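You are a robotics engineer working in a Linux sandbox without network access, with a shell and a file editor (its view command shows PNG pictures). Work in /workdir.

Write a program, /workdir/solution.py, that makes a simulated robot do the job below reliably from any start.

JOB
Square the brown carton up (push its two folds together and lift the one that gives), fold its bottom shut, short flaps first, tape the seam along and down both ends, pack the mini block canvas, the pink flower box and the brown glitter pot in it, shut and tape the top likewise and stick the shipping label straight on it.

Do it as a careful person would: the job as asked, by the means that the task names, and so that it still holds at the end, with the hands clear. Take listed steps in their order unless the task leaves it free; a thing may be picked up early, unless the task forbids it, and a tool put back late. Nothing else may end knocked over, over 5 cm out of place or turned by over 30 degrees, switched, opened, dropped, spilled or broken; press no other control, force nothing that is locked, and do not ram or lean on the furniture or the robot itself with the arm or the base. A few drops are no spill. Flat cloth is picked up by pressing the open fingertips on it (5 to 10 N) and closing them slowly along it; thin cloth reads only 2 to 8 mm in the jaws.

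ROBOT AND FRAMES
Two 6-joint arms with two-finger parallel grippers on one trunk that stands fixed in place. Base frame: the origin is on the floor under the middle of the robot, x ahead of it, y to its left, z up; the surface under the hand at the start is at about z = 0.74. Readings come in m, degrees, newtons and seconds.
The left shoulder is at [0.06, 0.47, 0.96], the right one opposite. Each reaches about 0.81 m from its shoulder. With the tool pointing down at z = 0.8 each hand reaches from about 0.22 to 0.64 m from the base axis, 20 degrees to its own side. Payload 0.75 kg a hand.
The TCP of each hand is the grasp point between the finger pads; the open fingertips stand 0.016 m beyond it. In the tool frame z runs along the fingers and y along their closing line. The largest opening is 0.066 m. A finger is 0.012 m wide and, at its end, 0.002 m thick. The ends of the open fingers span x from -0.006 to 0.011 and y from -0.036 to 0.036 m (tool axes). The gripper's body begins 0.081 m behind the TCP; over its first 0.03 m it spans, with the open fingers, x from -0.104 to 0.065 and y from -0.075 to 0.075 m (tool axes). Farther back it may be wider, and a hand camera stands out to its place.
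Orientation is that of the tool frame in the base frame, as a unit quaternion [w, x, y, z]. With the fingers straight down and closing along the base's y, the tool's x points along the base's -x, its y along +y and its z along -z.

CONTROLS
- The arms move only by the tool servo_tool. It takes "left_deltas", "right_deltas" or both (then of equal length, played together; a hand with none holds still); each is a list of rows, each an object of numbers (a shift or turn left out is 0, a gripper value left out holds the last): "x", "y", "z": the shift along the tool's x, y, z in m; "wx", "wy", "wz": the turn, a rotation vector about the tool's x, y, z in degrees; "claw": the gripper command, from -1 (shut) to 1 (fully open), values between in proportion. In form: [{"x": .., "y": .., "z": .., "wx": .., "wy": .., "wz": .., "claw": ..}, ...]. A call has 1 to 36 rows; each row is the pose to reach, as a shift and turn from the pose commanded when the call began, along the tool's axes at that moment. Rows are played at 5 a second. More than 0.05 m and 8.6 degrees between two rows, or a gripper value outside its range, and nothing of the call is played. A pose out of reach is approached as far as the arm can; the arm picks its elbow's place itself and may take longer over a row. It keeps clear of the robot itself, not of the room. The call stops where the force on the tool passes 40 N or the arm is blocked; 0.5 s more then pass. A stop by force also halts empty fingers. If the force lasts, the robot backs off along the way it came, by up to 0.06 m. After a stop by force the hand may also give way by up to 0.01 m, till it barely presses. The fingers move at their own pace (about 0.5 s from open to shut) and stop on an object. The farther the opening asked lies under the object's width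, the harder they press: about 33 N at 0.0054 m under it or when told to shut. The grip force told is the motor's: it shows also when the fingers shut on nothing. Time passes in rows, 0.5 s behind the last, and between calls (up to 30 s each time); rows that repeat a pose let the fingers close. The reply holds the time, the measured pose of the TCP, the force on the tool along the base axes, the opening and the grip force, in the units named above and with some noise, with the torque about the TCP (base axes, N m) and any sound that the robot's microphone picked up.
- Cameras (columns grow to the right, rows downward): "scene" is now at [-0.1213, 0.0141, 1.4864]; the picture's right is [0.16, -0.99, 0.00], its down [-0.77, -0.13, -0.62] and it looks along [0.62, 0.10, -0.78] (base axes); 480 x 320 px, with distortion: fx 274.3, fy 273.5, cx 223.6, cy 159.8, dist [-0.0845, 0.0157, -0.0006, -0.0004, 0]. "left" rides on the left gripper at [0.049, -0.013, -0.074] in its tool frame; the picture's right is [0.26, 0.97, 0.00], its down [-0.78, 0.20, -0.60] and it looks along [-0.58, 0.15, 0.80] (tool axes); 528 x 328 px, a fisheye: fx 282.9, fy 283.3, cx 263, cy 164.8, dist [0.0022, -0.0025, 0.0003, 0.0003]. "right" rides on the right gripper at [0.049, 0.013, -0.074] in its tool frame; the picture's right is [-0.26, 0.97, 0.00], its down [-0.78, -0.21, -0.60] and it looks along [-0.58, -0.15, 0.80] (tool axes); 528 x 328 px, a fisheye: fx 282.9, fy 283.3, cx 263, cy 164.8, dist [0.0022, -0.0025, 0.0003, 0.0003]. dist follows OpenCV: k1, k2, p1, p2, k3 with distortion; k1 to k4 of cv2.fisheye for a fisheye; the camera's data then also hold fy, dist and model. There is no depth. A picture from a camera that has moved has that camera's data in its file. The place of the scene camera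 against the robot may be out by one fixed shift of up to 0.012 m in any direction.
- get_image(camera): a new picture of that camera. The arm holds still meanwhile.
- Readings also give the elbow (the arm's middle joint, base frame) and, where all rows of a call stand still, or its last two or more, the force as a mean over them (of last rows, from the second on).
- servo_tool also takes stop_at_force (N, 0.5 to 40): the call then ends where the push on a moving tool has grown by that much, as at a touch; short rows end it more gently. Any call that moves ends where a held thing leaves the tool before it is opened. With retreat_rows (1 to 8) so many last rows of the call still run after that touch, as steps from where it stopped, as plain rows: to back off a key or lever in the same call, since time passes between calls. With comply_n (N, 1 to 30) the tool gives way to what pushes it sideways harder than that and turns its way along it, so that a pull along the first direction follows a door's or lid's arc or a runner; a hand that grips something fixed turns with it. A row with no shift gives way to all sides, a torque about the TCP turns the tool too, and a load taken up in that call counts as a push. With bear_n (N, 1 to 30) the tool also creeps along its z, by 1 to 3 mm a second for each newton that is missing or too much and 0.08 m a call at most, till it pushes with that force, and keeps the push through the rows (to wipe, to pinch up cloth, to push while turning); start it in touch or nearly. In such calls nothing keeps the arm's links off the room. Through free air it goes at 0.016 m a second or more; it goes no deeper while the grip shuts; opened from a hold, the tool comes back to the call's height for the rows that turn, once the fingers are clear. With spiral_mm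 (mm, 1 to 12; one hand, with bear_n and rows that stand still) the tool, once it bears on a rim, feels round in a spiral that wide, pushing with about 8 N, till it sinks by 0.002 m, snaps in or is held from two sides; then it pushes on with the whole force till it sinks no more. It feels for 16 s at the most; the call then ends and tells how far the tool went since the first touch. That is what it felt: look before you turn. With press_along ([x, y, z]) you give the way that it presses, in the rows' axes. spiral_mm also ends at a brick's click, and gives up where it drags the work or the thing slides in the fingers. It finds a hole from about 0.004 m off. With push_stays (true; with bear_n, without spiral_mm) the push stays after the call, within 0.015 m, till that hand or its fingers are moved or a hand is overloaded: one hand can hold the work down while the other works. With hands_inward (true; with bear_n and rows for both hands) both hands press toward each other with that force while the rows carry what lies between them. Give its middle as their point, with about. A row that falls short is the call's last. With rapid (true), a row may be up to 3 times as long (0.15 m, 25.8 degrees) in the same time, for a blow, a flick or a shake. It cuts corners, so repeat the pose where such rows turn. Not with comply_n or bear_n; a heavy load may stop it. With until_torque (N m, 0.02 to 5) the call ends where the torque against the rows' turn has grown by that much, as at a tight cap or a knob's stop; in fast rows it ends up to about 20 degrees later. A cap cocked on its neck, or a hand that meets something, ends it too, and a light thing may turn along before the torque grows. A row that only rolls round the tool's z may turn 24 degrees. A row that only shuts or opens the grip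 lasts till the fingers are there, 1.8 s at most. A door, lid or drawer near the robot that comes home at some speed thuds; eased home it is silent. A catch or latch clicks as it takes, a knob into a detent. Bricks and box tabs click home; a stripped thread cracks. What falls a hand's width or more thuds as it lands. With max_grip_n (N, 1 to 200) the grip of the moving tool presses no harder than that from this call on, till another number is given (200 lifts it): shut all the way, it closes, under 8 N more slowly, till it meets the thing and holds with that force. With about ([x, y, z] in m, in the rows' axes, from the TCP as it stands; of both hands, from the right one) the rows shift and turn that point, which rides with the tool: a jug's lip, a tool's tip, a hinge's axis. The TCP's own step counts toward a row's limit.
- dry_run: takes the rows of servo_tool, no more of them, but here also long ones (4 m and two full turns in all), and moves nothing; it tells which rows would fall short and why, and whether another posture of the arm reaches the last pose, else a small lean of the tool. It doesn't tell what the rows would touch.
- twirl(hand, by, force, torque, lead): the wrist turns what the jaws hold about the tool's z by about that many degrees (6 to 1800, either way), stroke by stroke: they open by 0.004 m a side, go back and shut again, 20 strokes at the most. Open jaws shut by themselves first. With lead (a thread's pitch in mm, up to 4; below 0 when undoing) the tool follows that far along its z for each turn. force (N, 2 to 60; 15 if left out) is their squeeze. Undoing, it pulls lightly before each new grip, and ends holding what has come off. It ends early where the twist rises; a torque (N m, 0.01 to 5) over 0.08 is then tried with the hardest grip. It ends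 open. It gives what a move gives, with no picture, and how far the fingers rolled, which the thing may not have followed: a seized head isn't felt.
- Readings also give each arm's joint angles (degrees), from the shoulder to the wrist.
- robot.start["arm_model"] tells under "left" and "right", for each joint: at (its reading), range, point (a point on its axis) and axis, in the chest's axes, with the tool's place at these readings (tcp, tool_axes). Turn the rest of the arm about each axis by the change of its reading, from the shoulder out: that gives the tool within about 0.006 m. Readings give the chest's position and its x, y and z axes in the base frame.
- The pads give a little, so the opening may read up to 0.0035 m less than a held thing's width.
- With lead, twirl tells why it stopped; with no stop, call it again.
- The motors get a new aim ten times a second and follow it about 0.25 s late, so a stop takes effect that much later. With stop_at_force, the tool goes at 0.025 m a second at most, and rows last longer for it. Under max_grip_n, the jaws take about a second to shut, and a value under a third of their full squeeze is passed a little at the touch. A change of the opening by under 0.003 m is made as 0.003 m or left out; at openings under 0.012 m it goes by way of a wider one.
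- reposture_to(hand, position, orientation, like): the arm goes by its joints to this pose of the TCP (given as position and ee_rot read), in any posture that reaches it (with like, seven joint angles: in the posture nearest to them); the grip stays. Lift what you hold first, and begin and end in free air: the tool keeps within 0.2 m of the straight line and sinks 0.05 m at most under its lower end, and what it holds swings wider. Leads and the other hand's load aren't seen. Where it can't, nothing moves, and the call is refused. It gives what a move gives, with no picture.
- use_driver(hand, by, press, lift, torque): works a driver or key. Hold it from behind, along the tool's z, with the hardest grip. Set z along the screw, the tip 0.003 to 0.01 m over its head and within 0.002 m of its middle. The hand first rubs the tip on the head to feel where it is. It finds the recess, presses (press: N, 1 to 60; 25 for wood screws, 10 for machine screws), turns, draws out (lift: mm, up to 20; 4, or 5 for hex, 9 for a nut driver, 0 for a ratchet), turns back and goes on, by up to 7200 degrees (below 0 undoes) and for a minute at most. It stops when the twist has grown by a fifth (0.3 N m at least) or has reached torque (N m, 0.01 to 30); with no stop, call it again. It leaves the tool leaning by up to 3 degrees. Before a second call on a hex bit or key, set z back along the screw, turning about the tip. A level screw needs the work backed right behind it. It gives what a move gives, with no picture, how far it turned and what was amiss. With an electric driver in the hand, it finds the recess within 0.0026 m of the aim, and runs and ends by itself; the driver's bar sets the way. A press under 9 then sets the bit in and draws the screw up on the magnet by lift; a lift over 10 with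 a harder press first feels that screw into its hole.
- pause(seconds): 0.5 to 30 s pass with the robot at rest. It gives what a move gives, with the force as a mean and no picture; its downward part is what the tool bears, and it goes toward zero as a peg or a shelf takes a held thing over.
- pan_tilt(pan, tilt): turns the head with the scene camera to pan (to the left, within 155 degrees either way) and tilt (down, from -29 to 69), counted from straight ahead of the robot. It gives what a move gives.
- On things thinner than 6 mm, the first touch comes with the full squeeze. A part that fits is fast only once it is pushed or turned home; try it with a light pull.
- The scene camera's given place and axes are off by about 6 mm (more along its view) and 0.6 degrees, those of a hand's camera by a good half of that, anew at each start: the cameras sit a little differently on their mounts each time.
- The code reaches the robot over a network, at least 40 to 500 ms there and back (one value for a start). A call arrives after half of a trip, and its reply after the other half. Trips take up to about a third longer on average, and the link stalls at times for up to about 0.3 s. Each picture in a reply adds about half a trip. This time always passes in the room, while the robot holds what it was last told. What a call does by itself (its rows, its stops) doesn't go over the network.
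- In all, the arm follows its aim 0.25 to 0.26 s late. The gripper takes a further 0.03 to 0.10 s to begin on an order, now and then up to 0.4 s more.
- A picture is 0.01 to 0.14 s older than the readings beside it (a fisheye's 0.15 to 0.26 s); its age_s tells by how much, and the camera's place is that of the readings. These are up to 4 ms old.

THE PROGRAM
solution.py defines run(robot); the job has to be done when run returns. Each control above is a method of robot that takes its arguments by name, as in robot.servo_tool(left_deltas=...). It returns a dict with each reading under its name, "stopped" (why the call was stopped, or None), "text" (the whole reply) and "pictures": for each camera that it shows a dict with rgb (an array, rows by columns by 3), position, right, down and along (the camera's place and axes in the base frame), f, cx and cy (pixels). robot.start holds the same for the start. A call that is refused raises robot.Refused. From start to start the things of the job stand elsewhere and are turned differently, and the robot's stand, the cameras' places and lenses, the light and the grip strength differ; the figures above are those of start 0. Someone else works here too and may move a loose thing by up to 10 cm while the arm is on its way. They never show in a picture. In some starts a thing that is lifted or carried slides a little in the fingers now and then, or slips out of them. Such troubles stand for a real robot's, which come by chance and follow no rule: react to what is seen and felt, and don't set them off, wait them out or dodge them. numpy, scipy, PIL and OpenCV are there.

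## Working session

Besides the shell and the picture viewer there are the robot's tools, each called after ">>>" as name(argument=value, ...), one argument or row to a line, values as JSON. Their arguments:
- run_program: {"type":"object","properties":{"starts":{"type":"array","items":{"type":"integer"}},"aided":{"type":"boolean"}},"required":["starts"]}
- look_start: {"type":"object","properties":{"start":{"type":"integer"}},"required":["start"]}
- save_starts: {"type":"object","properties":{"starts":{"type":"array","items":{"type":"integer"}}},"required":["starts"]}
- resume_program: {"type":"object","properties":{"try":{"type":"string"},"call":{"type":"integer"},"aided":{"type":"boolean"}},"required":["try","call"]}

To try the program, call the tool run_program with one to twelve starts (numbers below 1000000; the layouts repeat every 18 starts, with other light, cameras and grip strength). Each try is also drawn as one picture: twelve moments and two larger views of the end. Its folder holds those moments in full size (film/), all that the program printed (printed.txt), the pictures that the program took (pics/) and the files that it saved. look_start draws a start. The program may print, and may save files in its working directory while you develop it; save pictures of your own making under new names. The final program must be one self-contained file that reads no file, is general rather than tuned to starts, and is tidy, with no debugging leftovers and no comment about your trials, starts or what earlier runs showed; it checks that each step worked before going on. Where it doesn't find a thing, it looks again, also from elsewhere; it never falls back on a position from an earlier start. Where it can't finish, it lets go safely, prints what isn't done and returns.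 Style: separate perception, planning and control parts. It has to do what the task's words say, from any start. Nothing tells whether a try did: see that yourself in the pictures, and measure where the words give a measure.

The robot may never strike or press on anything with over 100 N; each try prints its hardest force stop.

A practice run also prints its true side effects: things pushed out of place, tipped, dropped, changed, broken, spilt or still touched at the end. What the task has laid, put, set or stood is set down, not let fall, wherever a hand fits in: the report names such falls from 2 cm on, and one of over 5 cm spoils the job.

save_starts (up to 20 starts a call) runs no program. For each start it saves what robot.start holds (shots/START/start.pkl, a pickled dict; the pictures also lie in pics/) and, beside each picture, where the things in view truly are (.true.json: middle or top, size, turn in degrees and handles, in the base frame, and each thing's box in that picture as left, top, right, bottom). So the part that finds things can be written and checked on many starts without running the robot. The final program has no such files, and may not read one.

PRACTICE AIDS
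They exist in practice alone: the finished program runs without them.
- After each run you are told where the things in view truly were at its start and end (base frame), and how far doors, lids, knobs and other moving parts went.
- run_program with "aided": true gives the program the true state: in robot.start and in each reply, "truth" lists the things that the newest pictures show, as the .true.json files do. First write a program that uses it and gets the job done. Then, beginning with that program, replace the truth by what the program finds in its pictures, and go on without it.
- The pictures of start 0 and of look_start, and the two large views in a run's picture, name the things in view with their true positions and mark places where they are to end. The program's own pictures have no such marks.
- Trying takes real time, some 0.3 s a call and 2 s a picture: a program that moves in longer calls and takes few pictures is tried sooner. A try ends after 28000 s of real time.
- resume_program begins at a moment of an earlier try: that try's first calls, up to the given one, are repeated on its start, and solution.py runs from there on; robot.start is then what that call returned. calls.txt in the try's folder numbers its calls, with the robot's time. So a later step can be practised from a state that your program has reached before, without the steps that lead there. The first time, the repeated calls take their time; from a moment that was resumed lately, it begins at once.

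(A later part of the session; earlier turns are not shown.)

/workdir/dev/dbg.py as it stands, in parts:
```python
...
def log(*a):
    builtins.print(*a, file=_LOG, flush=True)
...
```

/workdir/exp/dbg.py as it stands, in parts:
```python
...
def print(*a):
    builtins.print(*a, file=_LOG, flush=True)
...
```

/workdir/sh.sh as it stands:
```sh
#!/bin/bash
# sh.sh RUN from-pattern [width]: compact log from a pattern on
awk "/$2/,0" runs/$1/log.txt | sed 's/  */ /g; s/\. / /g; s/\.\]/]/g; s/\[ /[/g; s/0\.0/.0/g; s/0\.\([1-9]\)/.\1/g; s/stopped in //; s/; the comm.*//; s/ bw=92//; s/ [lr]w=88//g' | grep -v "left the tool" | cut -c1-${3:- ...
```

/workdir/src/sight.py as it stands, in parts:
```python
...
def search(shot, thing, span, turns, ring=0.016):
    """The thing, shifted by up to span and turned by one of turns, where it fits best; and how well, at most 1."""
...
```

```bash
cd /workdir && cat src/ways.py
```

```text
# ======================================================================================
# Planning: the ways of the hands for each step
# ======================================================================================

OPEN_TIP, SHUT_TIP = (0.002, 0, 0.016), (0.002, 0, 0.014)


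def dragging(thing, goal, lean, spots):
    """Hands press on the flat or lying carton, at spots along it, and slide it over the table; flat, if goal is."""
    high, top = (np.vstack(place.solids())[:, 2].max() for place in (thing, goal))

    def pose(hand, place, z, force=0.0):
        start, p, end = (at_height(at.p + heading(at.yaw) * spots[hand], z) for at in (thing, place, goal))
        return tip_at(p, tool(place.yaw - 115 - 35 * SIDE[hand], lean), OPEN_TIP, OPEN, force * (0.3 * unit(end - start) - Z))

    def hands(*stops, **pace):
        return leg(**{hand: [pose(hand, *stop) for stop in stops] for hand in spots}, **pace)

    return [hands((thing, high + 0.06)), hands((thing, top + 0.005), (thing, top - 0.004, 5), step=0.012),
            hands((goal, top - 0.004, 5), step=0.01, hold=1), hands((goal, top + 0.01), (goal, top + 0.1), step=0.02)]


FOLD_GAPS, SQUEEZE = {"left": 0.005, "right": 0.014}, 19.0


def at_fold(hand, fold, yaw, inward, z, lean, wider=0.0):
    """The hand's front fingertip that far from the left fold and at that height; its rear one is lower."""
    side, gap = SIDE[hand], FOLD_GAPS[hand] + wider
    R = rot(Z, yaw - 90) @ rot(X, -side * lean) @ tool(0)
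    return tip_at(at_height(fold - heading(yaw) * inward, TABLE + z), R, (0.002, -side * (gap / 2 + 0.002), 0.014), gap)


def squaring(flat, spot, goal, lifts=(0.0, 0.0), gape=0.0):
    """The hands squeeze the folds of the flat carton, at spot along them, and raise the right one, which may gape.

    Meanwhile they bring the middle of the left fold to goal and turn the carton to face the robot.
    The right hand goes on far beyond square, so that the tube stays square. On the way back it rolls over,
    which levers its fingertip out of the card's edge.
    """
    first, last = flat.fold + heading(flat.yaw + 90) * spot, goal - X * spot

    def hands(angle, force=0.0, off=0.0, rise=0.0, lean=30):
        t, span = ramp(angle, 30, 80), vec(LENGTH + WIDTH * cos(angle), WIDTH * sin(angle))
        fold, yaw = first + (last - first) * t, flat.yaw + (90 - flat.yaw) * t
        push = unit(span) * force * np.interp(angle, (8, 15, 30, 50), (1, 0.65, 0.35, 0.2))
        low = np.interp(angle, (12, 20, 30), (0.0035, 0.010, 0.019))
        high = max(0.0078 + gape, BOARD + span[1] - 0.005 * ramp(angle, 30, 80))
        left = at_fold("left", fold, yaw, 0.001 - off, low + rise + lifts[0], np.interp(angle, (50, 90), (30, 52)))
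        right = at_fold("right", fold, yaw, span[0] - 0.001 + off, high + rise + lifts[1], lean, 2 * gape)
        along = heading(yaw) * push[0] * ramp(angle, 110, 80)
        return left._replace(push=-along), right._replace(push=along - Z * push[1])

    def raising(angles, step):
        return leg(*map(list, zip(*(hands(angle, SQUEEZE) for angle in angles))), step=step, hold=2)

    return [leg(*hands(0, 0, 0.013, 0.055)), leg(*hands(0, 0, 0.01, 0.001), step=0.012, hold=2), leg(*hands(0), step=0.003),
            raising((0, 0, 4, 8, 12), 0.006), raising((20, 25, 30), 0.012), raising(range(35, 96, 5), 0.012),
            leg(left=[hands(95, 0, 0.04, 0.02)[0], at_fold("left", last, 90, -0.13, 0.2, 40)]),
            leg(right=[hands(angle, SQUEEZE)[1] for angle in range(100, 137, 4)], step=0.012, hold=3),
            leg(right=[hands(angle, lean=np.interp(angle, (92, 120), (-25, 30)))[1] for angle in range(132, 91, -4)], step=0.012),
            leg(right=[hands(92, 0, 0.006, 0.012, -25)[1], hands(92, 0, 0.015, 0.06, -25)[1]], step=0.01)]


def unhooking(pose, yaw):
    """From where squaring has ended early, the right hand lowers the fold, levers its fingertip out and lifts off."""
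    tip, R = pose.p + pose.R @ SHUT_TIP, at_fold("right", ZERO, yaw, 0, 0, -25).R
    if tip[2] < TABLE + 0.11:
        tip = at_height(tip, TABLE + 0.035)
    return [leg(right=[tip_at(tip + Z * z - heading(yaw) * off, R, SHUT_TIP) for off, z in ((0, 0), (0.006, 0.012), (0.015, 0.06))],
                step=0.01)]


NEXT_UP = {"back": "bottom", "bottom": "front", "front": "top"}
# How far beyond and above its middle the carton is held when it is set down with that side up.
GRIPS = {"bottom": (0.035, 0), "front": (0, 0.033), "top": (0.03, 0.04)}


def hugging(carton, goal, left_pitch=6, right_pitch=13):
    """The hands take the carton by its end walls, lift it, and set it down as goal, which may be a quarter turn on.

    At the end their fingers lie side by side, pitched down.
    """
    roll, grip = (0, (0, 0.038)) if goal.up == carton.up else (90, GRIPS[goal.up])
    pitches, turn = {"left": left_pitch, "right": right_pitch}, wrap(goal.yaw - carton.yaw)
    outline = np.vstack(carton.solids()) - carton.p

    def pose(hand, t, lift, off, force=0.0):
        R = rot(Z, turn * t) @ rot(carton.along, roll * t)
        along = R @ carton.along
        centre = at_height(carton.p + (goal.p - carton.p) * t, TABLE + lift - (outline @ R[2]).min())
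        back = rot(along, -roll * (1 - t))
        out, down, pitch = along * SIDE[hand], back @ -Z, pitches[hand]
        z, x = down * sin(pitch) - out * cos(pitch), down * cos(pitch) + out * sin(pitch)
        p = centre + back @ (np.cross(along, Z) * grip[0] + Z * grip[1]) + out * (END + off)
        return tip_at(p, np.column_stack([x, np.cross(z, x), z]), OPEN_TIP, OPEN, -out * force)

    held = (-0.004, 7)
    return [both(lambda hand: pose(hand, 0, 0.03, 0.04)), both(lambda hand: pose(hand, 0, 0, 0.02), hold=1),
            both(lambda hand: [pose(hand, 0, 0, 0), pose(hand, 0, 0, *held)], step=0.006, hold=2),
            both(lambda hand: pose(hand, 0, 0.02, *held), step=0.01),
            both(lambda hand: [pose(hand, t, 0.02, *held) for t in np.linspace(0, 1, 10)], step=0.02, turn=5, hold=1),
            both(lambda hand: pose(hand, 1, 0, *held), step=0.006, hold=2),
            both(lambda hand: [pose(hand, 1, 0, 0), pose(hand, 1, 0, 0.02)], step=0.008),
            both(lambda hand: pose(hand, 1, 0.02, 0.035))]


def righting(carton):
    return hugging(carton, Carton.resting(carton.p - X * 0.03, 97, "top", 90, carton.flaps))


def at_tails(carton, hand, far, high):
    """The hand's camera looks at the end wall on its side."""
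    side = SIDE[hand]
    return [leg(**{hand: looking(hand, carton.at(side * (END + far), 0, LID + high), carton.at(side * END, 0, LID - 0.02))})]


def on_flap(out, hinge, angle, radius, off):
    """A point outside a flap that is folded in by angle, and the flap's outward normal."""
    normal = out * cos(angle) + Z * sin(angle)
    return hinge + (Z * cos(angle) - out * sin(angle)) * radius + normal * off, normal


def pushing_flap(out, hinge, angle, radius, lean, off=0.002, force=0.0):
    """Open fingers side by side on a flap. They do not slide on it as long as they are about square to it."""
    p, normal = on_flap(out, hinge, angle, radius, off)
    tip = np.interp(angle + lean - 90, (-25, 25), (-0.003, 0.0065)), 0, 0.016
    return tip_at(p, tool(bearing(-out), lean), tip, OPEN, -normal * force)


def flap_force(angle):
    return np.interp(angle, (0, 15, 60, 90), (0, 4.7, 4.7, 6))


def counter_force(angle):
    """What the other hand has to bear of the push on a flap."""
    return flap_force(angle) * max(0.0, cos(angle) - 0.2 * sin(angle))


def folding_short(carton, hand):
    """A hand pushes in the short flap on its side; the other hand holds against it, near the hinge of the other one.

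    The carton would shear or tip if the fingers slid, so both hands begin square to the card.
    """
    out, angles = carton.along * SIDE[hand], range(0, 96, 5)
    standing = carton.flaps[carton.upper, "short"][HANDS.index(OTHER[hand])] < 15

    def pushing(angle, off=0.002, force=0.0):
        lean = np.interp(angle, (8, 45), (81, 45))
        radius = np.interp(angle, (58, 82), (0.064, 0.042))
        return pushing_flap(out, carton.at(SIDE[hand] * (END - BOARD / 2), 0, SHORT_HINGE), angle, radius, lean, off, force)

    def holding(off, force=0.0):
        hinge = carton.at(-SIDE[hand] * END, 0, SHORT_HINGE)
        return pushing_flap(-out, hinge, 0, 0.028 if standing else -0.012, 81, off, force)

    def hands(pushes, holds, **pace):
        return leg(**{hand: pushes, OTHER[hand]: holds}, **pace)

    return [hands(pushing(0, 0.03), holding(0.03)), hands(pushing(0), holding(0), step=0.01, hold=1),
            hands([pushing(a, force=flap_force(a)) for a in angles], [holding(0, counter_force(a)) for a in angles], step=0.01, hold=2),
            leg(**{hand: [pushing(a) for a in range(95, 39, -11)]}, step=0.015),
            hands(shifted(pushing(40), (out + Z) * 0.06), holding(0.035))]


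def pinching(carton, side, gap, z):
    s = END - BOARD / 2 + np.interp(gap, (0.04, OPEN), (0.004, 0.013)) - gap / 2
    return tip_at(carton.at(side * s, 0.01, SHORT_HINGE + z), tool(carton.yaw - 90, 8), (0.002, 0, 0.015), gap)


def creasing(carton, side):
    """The right hand pinches a short flap against its wall, after which it stays below the long flaps."""
    def pose(gap, z):
        return pinching(carton, side, gap, z)

    return [leg(right=pose(OPEN, 0.12)), leg(right=pose(OPEN, 0.03)), leg(right=pose(OPEN, -0.03), step=0.01, hold=1),
            leg(right=[pose(gap, -0.03) for gap in np.linspace(0.06, 0.02, 7)]), leg(right=pose(0.011, -0.03), hold=12),
            leg(right=[pose(gap, -0.025) for gap in np.linspace(0.016, OPEN, 6)] + [pose(OPEN, 0.03), pose(OPEN, 0.12)], step=0.02)]


def folding_long(carton):
    """The right hand pushes the near long flap in and holds it down; then the left hand pushes in the far one.

    Before that the left hand holds against the right one, low on the far flap.
    """
    away, angles = np.cross(carton.along, Z), range(0, 91, 5)

    def near(angle, off=0.002, force=0.0):
        return pushing_flap(-away, carton.at(0.04, BOARD / 2 - FLANK, LONG_HINGE), angle, 0.064, np.clip(86 - angle, 10, 76), off, force)

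    def far(angle, radius=0.062, off=0.003, force=0.0):
        p, normal = on_flap(away, carton.at(0.055, FLANK - BOARD / 2, LONG_HINGE), angle, radius, off)
        return tip_at(p, tool(max(carton.yaw + 150, 262), np.interp(angle, (0, 90), (72, 60))), SHUT_TIP, 0.0, -normal * force)

    return [leg(shifted(far(0, off=0.035), carton.along * 0.08 + Z * 0.02), shifted(near(0, 0.02), Z * 0.05)),
            leg(far(0, 0.038, 0.025), near(0, 0.015)), leg(far(0, 0.038), near(0), step=0.008, hold=1),
            leg([far(0, 0.038, force=counter_force(a)) for a in angles], [near(a, force=flap_force(a)) for a in angles], step=0.008),
            leg([far(0, 0.038, 0.012), far(0, off=0.012)], [near(90, force=7)] * 2, step=0.012),
            leg(left=[far(a, force=np.interp(a, (0, 15, 45, 70), (0, 8.5, 7, 5.7))) for a in angles[:-1]], step=0.008, hold=2),
            leg([far(a) for a in range(80, 29, -10)], [near(a) for a in range(80, 29, -10)], step=0.012),
            leg(shifted(far(30), away * 0.02 + carton.along * 0.05 + Z * 0.08),
                shifted(near(30), -away * 0.02 - carton.along * 0.05 + Z * 0.08))]


def folding(carton):
    return folding_short(carton, "left") + folding_short(carton, "right")


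def holding_shut(carton, z, force=0.0):
    """The left hand's open fingers astride the seam, so far from the left end that the gun does not tip the carton."""
    return tip_at(carton.at(0.048, 0, LID + z), tool(min(carton.yaw + 180, 277), 52), (0.0065, 0, 0.016), OPEN, -Z * force)


def holding_corner(carton, z, force=0.0):
    """The left hand's shut fingers on the far left corner, where the gun can pass them."""
    return tip_at(carton.at(0.065, 0.062, LID + z), tool(carton.yaw + 145, 60), (0.0065, 0, 0.014), 0.0, -Z * force)


def pressing_shut(carton):
    return [leg(left=holding_shut(carton, 0.1)), leg(left=holding_shut(carton, 0.055)),
            leg(left=[holding_shut(carton, 0.02, 5), holding_shut(carton, 0, 13)], step=0.008, hold=2)]


def grasp_of(item, turn, lean, tilt=0.0):
    """The fingers astride an item, leaning along it."""
    yaw = item.yaw + turn
    return Pose(item.p + Z * max(0.0265, item.size[2] - 0.004), rot(heading(yaw), tilt) @ tool(yaw, lean), OPEN)


def before(grasp, back=0.1):
    """Where the hand's camera has a clear view of what the hand is about to take."""
    return shifted(grasp, grasp.R @ vec(0.025, 0, -back))


def picking(hand, item, *how):
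    grasp = grasp_of(item, *how)
    return [leg(**{hand: before(grasp)}), leg(**{hand: shifted(grasp, Z * 0.035)}, hold=1), leg(**{hand: grasp}, step=0.01, hold=1)]


def carrying(hand, item, goal, *how):
    """From the grasp of an item to where it stands as goal."""
    start, end = (grasp_of(place, *how)._replace(gap=None) for place in (item, goal))
    return [leg(**{hand: shifted(start, Z * 0.048)}, step=0.015), leg(**{hand: shifted(end, Z * 0.048)}),
            leg(**{hand: [shifted(end, Z * 0.012), end]}, step=0.012, hold=2)]


STOWING_LEAN = 12
# Each item's tilt across the carton, which sets it beside the middle with the hand in the middle; and the height of its bed.
BEDS = {"mini block canvas": (24, 0.012), "pink flower box": (-14, 0.012), "brown glitter pot": (-14, 0.044)}


def stowing(carton, item, aside=0.0):
    """The right hand lowers an item between the standing flaps.

    The hand's rail only just fits between them, so the hand sways to bring first its lower end in and then the other one.
    """
    tilt, bed = BEDS[item.name]
    R, across = rot(carton.along, tilt) @ tool(carton.yaw, STOWING_LEAN), np.cross(carton.along, Z)
    rest = bed + (grasp_of(item, 0, 0).p - item.p)[2] * cos(tilt) + item.size[1] / 2 * sin(abs(tilt)) - LID
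    first, second = (LEGS + 0.006 - 0.075 * (cos(tilt) + end * sin(abs(tilt))) for end in (-1, 1))

    def pose(z, sway=0.0):
        return Pose(carton.at(-0.004, 0.0875 * R[:, 2] @ across + sway * np.sign(tilt) + aside, z), R)

    return [leg(right=pose(LEGS + 0.06, 0.004), hold=2),
            leg(right=[pose(LEGS + 0.025, 0.004), pose(first + 0.012, -0.007), pose(first - 0.01, -0.007),
                       pose(second + 0.012, 0.009), pose(second - 0.01, 0.009)], step=0.007),
            leg(right=pose(rest + 0.012), step=0.01), leg(right=pose(rest), step=0.005, hold=2)]


def holding_gun(held, gun):
    """The pose of the hand that has the gun so in its fingers, for the gun to be in that place."""
    R = gun.R @ held.R.T
    return Pose(gun.p - R @ held.p, R)


def taking_gun(gun):
    grasp = holding_gun(Gun.held(), gun)._replace(gap=0.053)
    return [leg(right=before(grasp, 0.12)._replace(gap=OPEN)), leg(right=shifted(grasp, Z * 0.045), hold=1),
            leg(right=grasp, step=0.012, hold=2)]


def rolling(carton, held, s, z, tilt, along=0.0, up=0.0, n=0.0):
    """The gun's roller at s along the seam, n across it and z above the lid, its handle raised by tilt, pushing along and up."""
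    R = np.column_stack([-carton.along, np.cross(carton.along, np.cross(Z, carton.along)), np.cross(Z, carton.along)]) @ rot(Z, -tilt)
    pose = holding_gun(held, Gun(carton.at(s, n, LID + z) - R @ Gun.ROLLER, R))
    return pose._replace(push=carton.along * along + Z * up)


ROLLED = END + 0.012  # where the roller is when it touches an end wall
TAPE_WAY = {  # arguments for rolling; on the left wall the gun gives, so that its roller is lower and nearer than aimed
    "come": [(-0.16, 0.03, 74), (-0.15, -0.053, 76)],
    "touch": [(-ROLLED, -0.054, 76), (-ROLLED, -0.054, 76, 6), (-ROLLED, -0.053, 76, 6)],
    "climb": [(-ROLLED, z, 76, 6, 1.5) for z in (-0.042, -0.03, -0.018)],
    "mount": [(-ROLLED, -0.005, 74, 5, 3), (-ROLLED, 0.022, 72, 0, 3), (-0.108, 0.022, 68, 1), (-0.106, 0.012, 68, 1, -7),
              (-0.062, 0.012, 68, 2, -7)],
    "cross": [(0.02, 0.012, 60, 2, -7), (0.085, 0.012, 50, 2, -6)],
    "round": [(0.108, 0.012, 45, 2, -5), (0.112, 0.013, 45, 2, -1), (0.138, 0.01, 40, 1)],
    "meet": [(0.136, -0.017, 30), (ROLLED, -0.017, 26, 0, 0, 0.003), (ROLLED, -0.017, 26, -6, 0, 0.006)],
    "descend": [(ROLLED, z, 26, -6, 0, 0.006) for z in (-0.022, -0.032, -0.042, -0.052)],
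    "cut": [(ROLLED, z, tilt, -7, 0, 0.008) for z, tilt in ((-0.046, 38), (-0.044, 44), (-0.04, 49), (-0.034, 53))],
    "leave": [(0.15, -0.04, 45), (0.17, 0.04, 70), (0.05, 0.1, 70), (-0.12, 0.06, 65)]}


def taping(carton, held):
    return [leg(right=[rolling(carton, held, *place) for place in way]) for way in TAPE_WAY.values()]


def sealing(carton):
    """What the hands have to reach while the seam is taped."""
    return [leg(left=[holding_shut(carton, 0), holding_corner(carton, 0)])] + taping(carton, Gun.held(0.005))


def laying_down(gun, slide, droop, turn):
    """The gun is set down; if its nose has sunk, that touches first and the table raises it."""
    pose = holding_gun(Gun.held(slide, 0, turn), gun)
    rise = 0.2 * sin(max(0.0, droop))
    return [leg(right=shifted(pose, Z * (rise + 0.05))), leg(right=shifted(pose, Z * (rise + 0.015)), step=0.015),
            leg(right=pose, step=0.006, hold=2)]


LABEL_BITE = 0.018


def taking_label(label, skew):
    """The left hand's fingers go above and below the free end of the label, at skew to it, and then draw it off its feeder."""
    def pose(inward, z=0.0, gap=None):
        return tip_at(label.at((inward - Label.HALF[0], 0, z)), tool(label.yaw + skew, 74, 90), SHUT_TIP, gap)

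    return [leg(left=pose(-0.05, 0.05, 0.025)), leg(left=pose(-0.02), hold=1), leg(left=pose(LABEL_BITE), step=0.008, hold=2),
            leg(left=[pose(0, 0.005), pose(-0.03, 0.01), pose(-0.09, 0.02), pose(-0.1, 0.1)], step=0.008)]


def label_on(carton):
    """The label in its place, lengthwise on the near long flap."""
    return Label(carton.at(0, -0.03, LID), carton.yaw)


def labelling(label, skew=0):
    """The left hand lays the label down, far end first; the right hand holds it while the left one lets go, and presses it on."""
    def laying(s, z, lean, gap=None):
        return tip_at(label.at((s, 0, z)), tool(label.yaw + 180 + skew, lean, 90), SHUT_TIP, gap)

    def holding(s, z, force=0.0):
        return tip_at(label.at((s, 0, z + 0.004)), tool(label.yaw - 30, 26, -30), OPEN_TIP, 0.04, -Z * force)

    def dabbing(s, z, force=0.0):
        return tip_at(label.at((s, 0, z)), tool(label.yaw, 5), OPEN_TIP, 0.04, -Z * force)

    return [leg(laying(0.05, 0.11, 70), holding(-0.1, 0.1)),
            leg(left=[laying(0.033, 0.07, 70), laying(0.033, 0.055, 70), laying(0.038, 0.04, 70), laying(0.042, 0.025, 68),
                      laying(0.044, 0.012, 65)], step=0.008, hold=1),
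            leg(right=holding(-0.045, 0.05)), leg(right=[holding(-0.04, 0.004), holding(-0.04, -0.001, 9)], step=0.008, hold=2),
            leg(left=[laying(0.044, 0.012, 65, 0.012)] * 3 + [laying(0.075, 0.012, 65), laying(0.12, 0.06, 65)], step=0.008),
            leg(laying(0.2, 0.12, 65), holding(-0.04, 0.03)),
            *(leg(right=[dabbing(s, 0.014), dabbing(s, 0.004), *[dabbing(s, -0.001, 6)] * 3, dabbing(s, 0.014)], step=0.008)
              for s in np.linspace(-0.048, 0.048, 6)),
            leg(right=dabbing(0.048, 0.1))]


# ======================================================================================
# Planning: where the work is done
# ======================================================================================

CARTON, GUN, LABEL, LEAFLET = "brown carton", "tape gun", "shipping label", "leaflet"
ITEMS = tuple(Item.SIZES)
SQUARING_GOAL, LYING_SPOT = vec(0.40, -0.06, TABLE), vec(0.41, -0.18, TABLE)
# Places for the carton (x, y and yaw), and the plans that the hands have to reach there.
Site = namedtuple("Site", "places plans")
FOLDING = Site(list(itertools.product((0.385, 0.4), (-0.185, -0.17), (98, 95, 101))), [folding])
TAPING = Site(list(itertools.product((0.382,), (-0.197, -0.183, -0.21), (113, 110, 116))), [folding_long, sealing])
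LYING = Site(list(itertools.product((0.42, 0.405), (-0.185, -0.17, -0.155), (94, 90, 98))), [righting])
PACKING = Site(FOLDING.places, [lambda carton, name=name: stowing(carton, Item(ZERO, 0, name)) for name in ITEMS[:2]])
LABELLING = Site(TAPING.places + FOLDING.places, [lambda carton: labelling(label_on(carton))])
OUT_OF_THE_WAY = [(apart((x, y), (0.36, 0.14)), vec(x, y, TABLE), yaw) for x in (0.34, 0.38, 0.42, 0.46)
                  for y in np.arange(0.12, 0.34, 0.04) for yaw in (-20, -60)]
RELAY_ROOM = [Block.spanning((0.28, -0.04, TABLE), (0.40, 0.07, 1.0))]
WORK_ROOM = [Block.spanning((0.25, -0.32, TABLE), (0.55, -0.015, 1.0)),
             Block.spanning((-0.14, -0.10, 0), (0.17, 0.10, 0.2)).placed(vec(0.39, -0.18, TABLE), rot(Z, 112))]


def nearness(blocks, others):
    points = np.vstack([block.points(0.02) for block in blocks])
    return min(other.distance(points).min() for other in others)


def moved(old, new):
    """By how much a thing's place has changed, with a degree counted as a millimetre."""
    return max(apart(old.p, new.p), abs(wrap(new.yaw - old.yaw)) / 1000)


def leeway(item, swept, hand):
    """How far an item stays off the blocks that the carton sweeps and the points that a hand passes."""
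    return min(item.blocks()[0].distance(hand).min(), nearness(item.blocks(), swept + WORK_ROOM))


def clearing(planner, flat, items):
    """Where to slide the flat carton before it is squared up; and the room needed for both, as arguments for leeway."""
    def cost_of(goal):
        return 0.2 * (goal is not flat) + moved(flat, goal) + max(0.0, abs(goal.yaw - 90) - 10) / 15

    fixed = planner.blocks(ignore=("table", CARTON) + ITEMS)
    best, top = None, -np.inf
    goals = [Flat(vec(x, y, TABLE), yaw) for x in (0.39, 0.41, 0.43) for y in np.arange(-0.23, -0.1, 0.02) for yaw in (86, 95)]
    for goal in sorted([flat] + goals, key=cost_of):
        cost, by = cost_of(goal), vec(*(goal.p - flat.p)[:2], goal.yaw - flat.yaw)
        if 1 - cost <= top + 0.05:
            break
        swept = [flat.nudged(by * t).blocks()[0] for t in (0.25, 0.5, 0.75, 1)] if by.any() else []
        if swept and any(nearness(swept, [block]) < min(0.012, nearness(flat.blocks(), [block]) - 0.001) for block in fixed):
            continue
        for spot in (0, 0.03, -0.03):
            plan = squaring(goal, spot, SQUARING_GOAL)
            value = planner.worth(plan, ("table", CARTON) + ITEMS, top + cost) - cost - abs(spot)
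            if value > top:
                line = planner.track("left", joined(plan)["left"]).joints[::2]
                room = swept, np.vstack([planner.body("left", q, FOLD_GAPS["left"])[0] for q in line])
                value -= 0.3 * sum(leeway(item, *room) < 0.008 for item in items)
                if value > top:
                    best, top = (goal, room), value
    return best


def suitability(planner, carton, site):
    return min(planner.worth(make(carton), (CARTON,)) for make in site.plans)


def best_hug(planner, carton, up, site):
    """How best to set the carton down at a site, with that side up: the worth, and the arguments for hugging."""
    goals = [Carton.resting(vec(x, y, 0), yaw, up, 90, carton.flaps) for x, y, yaw in site.places]
    costs = [k / 50 - min(0.6, suitability(planner, goal, site)) for k, goal in enumerate(goals)]
    options = [(cost - min(costs) + (left + right - 16) / 25, goal, left, right)
               for cost, goal in zip(costs, goals) for left in (6, 14)[:1 + (up == carton.up)] for right in (10, 13, 16)]
    return planner.best(options, lambda *how: hugging(carton, *how), (CARTON,))


def grasp_options(item, turns=(0, 180)):
    turns = np.arange(0, 360, 30) if item.round else turns
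    return [(lean / 150 + abs(tilt) / 25, turn, lean, tilt) for turn in turns for lean in (10, 22, 35) for tilt in (0, 8, -8)]


def moving(planner, hand, item, places):
    """How best to move an item to one of the places (cost, point, yaw): its worth, the item there and the grasp."""
    def plan(goal, *how):
        return picking(hand, item, *how) + carrying(hand, item, goal, *how)

    others = planner.blocks(ignore=("table", "platform", item.name))
    grasps = [(cost + 1 - planner.worth(picking(hand, item, *how), (item.name,)), *how) for cost, *how in grasp_options(item)]
    options = []
    for cost, turn, lean, tilt in sorted(grasps)[:4]:
        for extra, p, yaw in places:
            goal = item._replace(p=p, yaw=yaw - turn)
            room = nearness(goal.blocks(), others)
            if room > 0.01:
                options.append((cost + extra + max(0.0, 0.03 - room) * 20, goal, turn, lean, tilt))
    if not options:
        raise Trouble(f"there is no room to put the {item.name}")
    return planner.best(options, plan, (item.name,))


def relays(planner, item):
    """Places where the left hand can leave an item for the right one: their cost, point and yaw."""
    places = [(vec(x, y, TABLE), yaw) for x in (0.335, 0.31, 0.36) for y in (0.015, 0.03, 0.0) for yaw in (15, 0)]
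    worth = [planner.worth(picking("right", item._replace(p=p, yaw=yaw), 0, STOWING_LEAN), ITEMS) for p, yaw in places]
    return [(1 - value + k / 100, p, yaw) for k, (value, (p, yaw)) in enumerate(zip(worth, places)) if value > 0]
```

```bash
cd /workdir && for r in runs/10[5-9]*; do echo -n "$r: "; grep inside $r/log.txt | sed "s/inside//; s/'teal': //; s/'pink': //; s/'orange': //; s/ //g" | tr '\n' ' '; echo; done; grep -n "def area_inside" -A22 src/sight.py; grep -n "def colour_mask\|def mask\|COLOURS\|orange" src/*.py
```

```text
runs/105_start0: {27,2,7} {10,21,6} {9,14,20} 
runs/105_start2: {22,2,6} {2,12,4} {3,11,15} 
runs/105_start3: {21,1,9} {6,17,6} {5,10,22} 
runs/105_start4: 
runs/106_start4: 
runs/106_start5: 
runs/106_start6: {26,1,5} {3,14,6} {4,10,17} 
runs/106_start7: {26,2,7} {8,17,5} {7,9,21} 
runs/106_start8: 
runs/106_start9: {26,2,5} {6,19,4} {5,12,18} 
runs/107_start10: {25,2,8} {6,16,7} {5,8,20} 
runs/107_start12: 
runs/107_start14: {21,2,6} {5,13,4} {4,8,14} 
runs/107_start4: 
runs/107_start5: {24,1,5} {5,13,4} {6,10,16} 
runs/107_start8: 
runs/108_start11: {26,2,7} {7,18,5} {7,10,24} 
runs/108_start12: {21,2,6} {5,14,2} {6,17,2} {5,10,13} 
runs/108_start15: {31,2,5} {23,2,5} {24,2,5} 
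runs/108_start16: {24,1,7} {3,13,5} {4,10,14} 
runs/108_start4: {20,1,8} {6,16,6} {5,9,18} 
runs/108_start8: 
runs/109_start1: {24,2,8} {8,19,7} {6,17,7} {6,5,20} 
runs/109_start11: {27,2,6} {12,20,8} {11,20,7} {8,6,24} 
runs/109_start12: {20,2,6} {6,14,2} {3,8,6} {3,8,6} {3,7,5} 
runs/109_start15: {21,2,7} {2,2,2} {5,13,3} {3,8,12} 
runs/109_start17: 
runs/109_start8: {25,1,7} {7,15,5} {6,7,17} 
297:def area_inside(shot, carton, colour):
298-    """How much of a level just above the open carton's floor shows a colour, in square metres."""
299-    cell = 0.002
300-    grid = np.array([[carton.at(s, n, 0.035 - LID) for n in np.arange(-0.075, 0.075, cell)] for s in np.arange(-0.1, 0.1, cell)])
301-    return sample(shot.like(colour) * shot.known, shot.view.project(grid), 0).sum() * cell ** 2
302-
303-
304-def watch_fingers(shots, place):
305-    """An observer of the open fingertips, which are the one thing that is dark in all of a hand's shots."""
306-    finger = np.array([(x, y, 0.016) for x in (0.0084, -0.0013) for y in (0.033, 0.035)]
307-                      + [(x, y, -0.012) for x, wide in ((0.0144, 0.0455), (-0.0112, 0.0475)) for y in (0.0356, wide)])
308-    view = copy.copy(shots[0].view)
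309-    view.rgb = np.sort([shot.view.rgb for shot in shots], axis=0)[-2]
310-    shot = Shot(view, np.full(3, Shot.GREY)).unmasked()
311-    return watch_outline(shot, ramp(shot.light, -0.4, -0.8), lambda x: [finger, finger * (1, -1, 1)], place)
312-
313-
314-def calibrate(flat, scene, shots):
315-    """Finds how the arms' joints and the cameras are off, from pictures of the flat carton.
316-
317-    Returns the arms as they truly are, the error of the scene camera, and the share of the edges that fit.
318-    """
319-    def watch(shot, place):
src/sight.py:65:        if colour == "orange":
src/sight.py:73:    def masked(self, colour):
src/sight.py:289:    """For each of the points on the carton, whether it is more orange than the card on both sides of it."""
src/things.py:174:        return dict(zip(self.SIZES, ("teal", "pink", "orange")))[self.name]
```

```bash
cd /workdir && ./sh.sh 109_start12 "." 130 | grep -B9 -A3 "n=488 t"; cat grab.py
```

```text
 see n=457 carton [.382 -.185] 98 s.86 err[-4 3 2] 2 tilt0 bBf=90 rBf=90
 see n=458 er pot [.339 .202] -320 s.77 err[-2 3 0] 0
 see n=460 er pot* [.341 .202] -320 s.72 err[-0 3 0] 0
 see n=470 er pot [.33 .012] 0 s.79 err[-1 2 0] 0
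 choose .45 [np.float64(15.0), 12] 0s
 see n=472 er pot* [.33 .01] 0 s.71 err[-1 0 0] 0
 see n=478 carton [.384 -.186] 95 s.59 err[-2 2 2] -1 tilt0 lBf=90 rBf=90
 see n=485 carton [.381 -.184] 97 s.77 err[-4 4 2] 1 tilt0 lBf=90 rBf=90
 inside {'teal': 3, 'pink': 8, 'orange': 6}
TROUBLE n=488 t=898 the brown glitter pot is not seen in the carton
 recovered n=488
 see n=489 carton [.381 -.184] 97 s.87 err[-4 4 2] 1 tilt0 bBf=90 rBf=90
 inside {'teal': 3, 'pink': 8, 'orange': 6}
"""grab.py scale cols x0 y0 x1 y1 RUN:n[,n..] ... -> v/a.png from the pictures in rec.pkl"""
import pickle,sys,numpy as np,cv2
def calls(run):
    f=open(f'runs/{run}/rec.pkl','rb'); n=0
    while True:
        try: name,k,o=pickle.load(f)
        except Exception: return
        if name in('start','note'): continue
        n+=1; yield n,name,k,o
if __name__=='__main__':
    sc,cols=float(sys.argv[1]),int(sys.argv[2]); x0,y0,x1,y1=map(int,sys.argv[3:7]); ims=[]
    for a in sys.argv[7:]:
        run,ns=a.split(':'); want=[range(int(v.split('-')[0]),int(v.split('-')[-1])+1) for v in ns.split(',')]
        for n,name,k,o in calls(run):
            if name=='get_image' and any(n in w for w in want):
                im=np.array(o['pictures'][k['camera']]['rgb'])
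                im=cv2.resize(im[y0:y1,x0:x1] if k['camera']=='scene' else im,(int((x1-x0)*sc),int((y1-y0)*sc)),interpolation=cv2.INTER_CUBIC)
                ims.append(cv2.putText(im.copy(),f'{run[:3]}/{run[9:]} {n}',(2,12),0,.4,(255,255,0),1))
    ims+=[ims[0]*0]*(-len(ims)%cols)
    cv2.imwrite('v/a.png',np.vstack([np.hstack(ims[i:i+cols]) for i in range(0,len(ims),cols)])[...,::-1])
```

```bash
cd /workdir && cat > t_in.py <<'E'
import re,sys
def insides(run):
    n=0; out=[]
    for l in open(f'runs/{run}/log.txt'):
        m=re.search(r'n=(\d+)',l)
        if m: n=int(m.group(1))
        if 'inside' in l: out.append(n)
    return out
if __name__=='__main__':
    print(' '.join(r+':'+','.join(f'{n+1}-{n+3}' for n in insides(r)[1:3]) for r in sys.argv[1:]))
E
python3 grab.py 1 2 0 0 528 328 $(python3 t_in.py 109_start12 109_start8 107_start10); sed -n 45,85p src/sight.py
```

```text
        black = (self.rgb.max(2) < 78) & (np.abs(self.warmth) < 0.38) & (np.abs(self.redness) < 0.22)
        size = 9 if view.fisheye else 3
        black = cv2.morphologyEx(black.astype(np.uint8), cv2.MORPH_OPEN, np.ones((size, size), np.uint8))
        self.known = 1 - cv2.dilate(black, np.ones((3, 3), np.uint8)).astype(np.float32)
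        self.behind_arms = np.zeros_like(black)
        for points, thick in arms:
            depths = (points - view.p) @ view.R[:, 2]
            for uv, radius in zip(view.project(points), view.f[0] * (thick + 0.02) / np.maximum(depths, 0.1)):
                cv2.circle(self.behind_arms, np.clip(uv, -1e4, 1e4).round().astype(int).tolist(), round(radius), 1, -1)

    def like(self, colour):
        """How far each pixel has a colour, from 0 to 1."""
        light, warmth, redness = self.light, self.warmth, self.redness
        if colour == "card":
            return ramp(warmth, 0.25, 0.45) * ramp(redness, 0.6, 0.45)
        if colour == "teal":
            return np.maximum(ramp(warmth, -0.08, -0.22) * ramp(redness, -0.05, -0.2), 0.5 * ramp(redness - 0.6 * warmth, 0.02, 0.08))
        if colour == "pink":
            pink = ramp(redness - 0.4 * warmth, 0.01, 0.05) * ramp(warmth, 0.55, 0.4) * ramp(warmth, -0.05, 0.03)
            return np.maximum(pink, ramp(light, 0.2, 0.35) * (1.0 if self.view.fisheye else 0.5))
        if colour == "orange":
            return ramp(redness - 0.35 * warmth, 0.04, 0.1) * ramp(warmth, 0.45, 0.65) * ramp(redness, 0.7, 0.55)
        if colour == "red":
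            return ramp(redness - 0.5 * warmth, 0.1, 0.3) * ramp(redness, 0.3, 0.5)
        if colour == "board":
            return cv2.morphologyEx(ramp(light, 0.15, 0.3), cv2.MORPH_CLOSE, np.ones((21, 21), np.uint8))
        return ramp(light, -0.5, 0.3) if self.view.fisheye else ramp(light, 0.1, 0.35)

    def masked(self, colour):
        """The same shot with nothing taken as seen round the arms, except for a colour; and the carton's shadow as seen."""
        shot = copy.copy(self)
        if colour == "card" and self.behind_arms.any():
            shot.known = np.maximum(self.known, 1 - cv2.dilate(self.behind_arms, np.ones((15, 15), np.uint8)))
        shot.known = shot.known * np.maximum(1 - self.behind_arms, self.like(colour) > 0.5)
        return shot

    def unmasked(self):
        """The same shot with its black parts, mostly the robot's own, taken as seen."""
        shot = copy.copy(self)
        shot.known = np.ones_like(self.known)
        return shot
```

View /workdir/v/a.png

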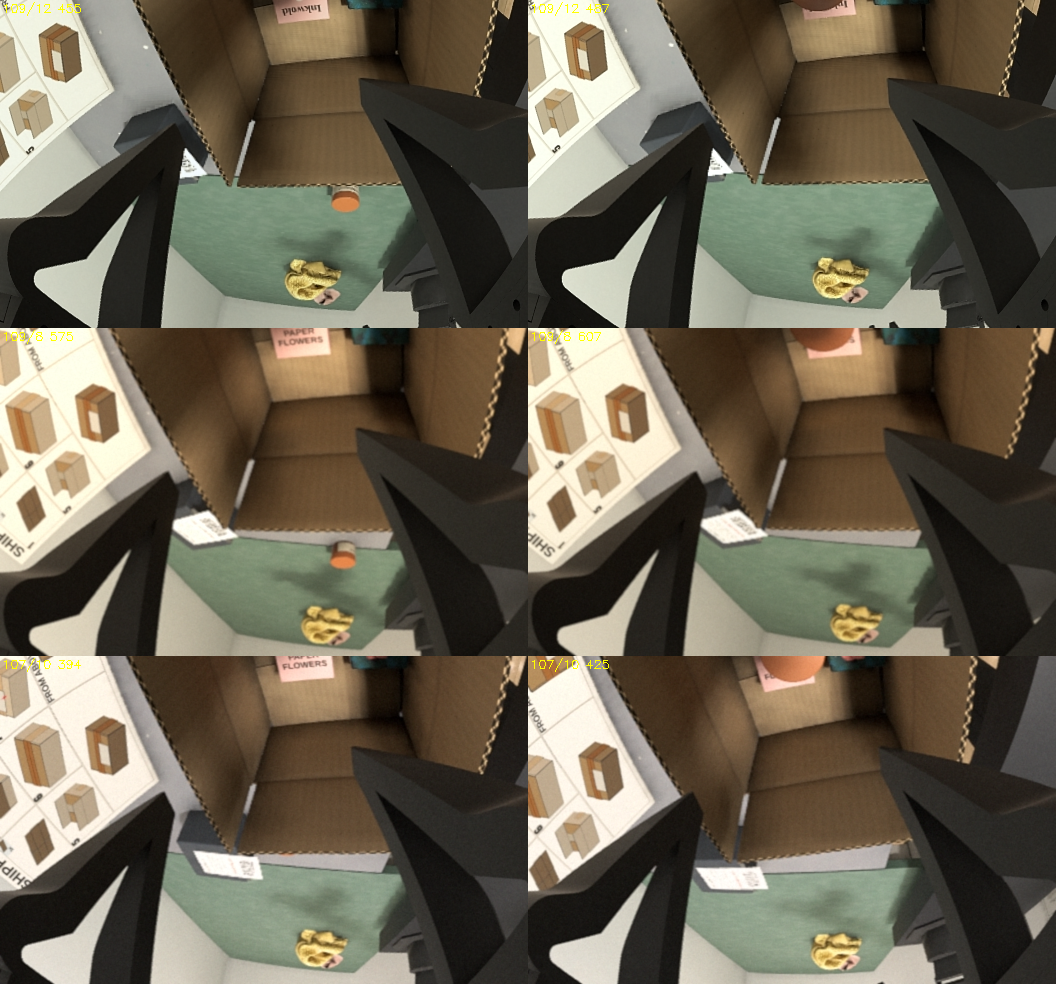

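```bash
cd /workdir && grep -n "def looking" -A14 src/*.py; grep -n "^def tool" -A8 src/base.py; grep -n "^LENGTH\|^END\|^LID\|LEGS\b.*=" src/things.py; cat t_st.py; grep -n "def is_packed\|inside" -B1 -A4 dev/dbg.py
```

```text
src/route.py:35:def looking(hand, eye, target, roll=0.0):
src/route.py-36-    """The pose in which the hand's camera is at eye and has the target just beyond the fingertips."""
src/route.py-37-    d = unit(target - eye)
src/route.py-38-    sight = unit(vec(-0.42, 0.14 * SIDE[hand], 0.9))
src/route.py-39-    R = tool(bearing(d), math.degrees(math.acos(-d[2])), roll) @ rot(np.cross(sight, Z), math.degrees(math.acos(sight[2])))
src/route.py-40-    return tip_at(eye, R, (0.049, -0.013 * SIDE[hand], -0.074), OPEN)
src/route.py-41-
src/route.py-42-
src/route.py-43-def joint_line(start, end, count=41):
src/route.py-44-    """A line between two postures on which the forearm rolls only while the wrist is bent."""
src/route.py-45-    t = np.linspace(0, 1, count)
src/route.py-46-    line = start + (end - start) * t[:, None]
src/route.py-47-    if np.abs(line[:, 4]).max() < 20 and abs(end[3] - start[3]) > 10:
src/route.py-48-        line[:, 4] += np.copysign(25, line[count // 2, 4]) * np.sin(np.pi * t)
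src/route.py-49-    rolled = np.cumsum(np.clip(np.abs(line[:, 4]) - 6, 0.01, 20) * (t > 0))
89:def tool(yaw, lean=0.0, roll=0.0):
90-    """Fingers leaning from straight down towards the heading yaw, rolled about themselves."""
91-    return rot(Z, yaw) @ rot(Y, -lean) @ np.diag([-1.0, 1.0, -1.0]) @ rot(Z, roll)
92-
93-
94-def tip_at(p, R, tip, gap=None, push=ZERO):
95-    """The pose that brings a point of the hand (tool axes) to p."""
96-    return Pose(p - R @ vec(*tip), R, gap, push)
97-
5:LENGTH, WIDTH, HEIGHT, FLAP, BOARD = 0.22, 0.16, 0.111, 0.08, 0.0035
6:END = LENGTH / 2 + BOARD  # from the carton's middle to the outside of an end wall
8:LID = HEIGHT / 2 + BOARD  # ... to the outside of its shut flaps
9:LEGS = HEIGHT / 2 + FLAP  # ... to the edge of its open long flaps
import pickle,os,sys
os.system('cd /workdir; cat src/base.py src/things.py src/sight.py src/route.py src/ways.py src/bot.py src/job.py > /tmp/sol.py'); sys.path.insert(0,'/tmp')
from sol import *
import sol as S
np.set_printoptions(precision=3,suppress=True,linewidth=200)
def load(run,tag):
    d=pickle.load(open(f'/workdir/runs/{run}/state_{tag}.pkl','rb'))
    W={n:getattr(S,v[1])(*v[2]) for n,v in d['vars']['things'].items()}
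    pl=Planner({h:Arm(h,e) for h,e in d['arms'].items()})
    for n,t in W.items():
        if n in d['obst']: pl.things[n]=t.blocks()
    return W,pl
def why(pl,plan,ignore=(),hands=HANDS):
    o=''
    for h,P in joined(plan).items():
        if h not in hands: continue
        t=pl.track(h,P); J=np.array(t.joints); a=pl.arms[h]
        m=np.minimum(J-a.offset-a.LOW,a.HIGH-J+a.offset); i,k=np.unravel_index(m.argmin(),m.shape)
        c={n:[pl.clearance(h,[q],P[0].gap or .02,[m for m in pl.things if m!=n]) for q in J] for n in pl.things if n not in ignore}; n=min(c,key=lambda n:min(c[n]))
        o+=f' | {h[0]} m{t.margin:.0f} j{k}={J[i,k]:.0f}@{i/len(J):.2f} c{min(c[n])*1000:.0f} {n[-6:]}@{np.argmin(c[n])/len(J):.2f}'
    return o
68-    v=_taped(*a); log('   tape',np.round(v*100).astype(int)); return v
69:_area=area_inside
70:def area_inside(sh,c,col):
71:    log('   inside',{k:round(_area(sh,c,k)*1e4) for k in('teal','pink','orange')}); return _area(sh,c,col)
72-class Dev(Job):
73-    loud=False; probe=False
74-    def spot(self,name,shot,*a,**k):
75-        out=super().spot(name,shot,*a,**k); old,(t,sc),fe=locate.last; self.bot.robot.note('spot',name,type(old).__name__,tuple(old),tuple(t),sc)
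```

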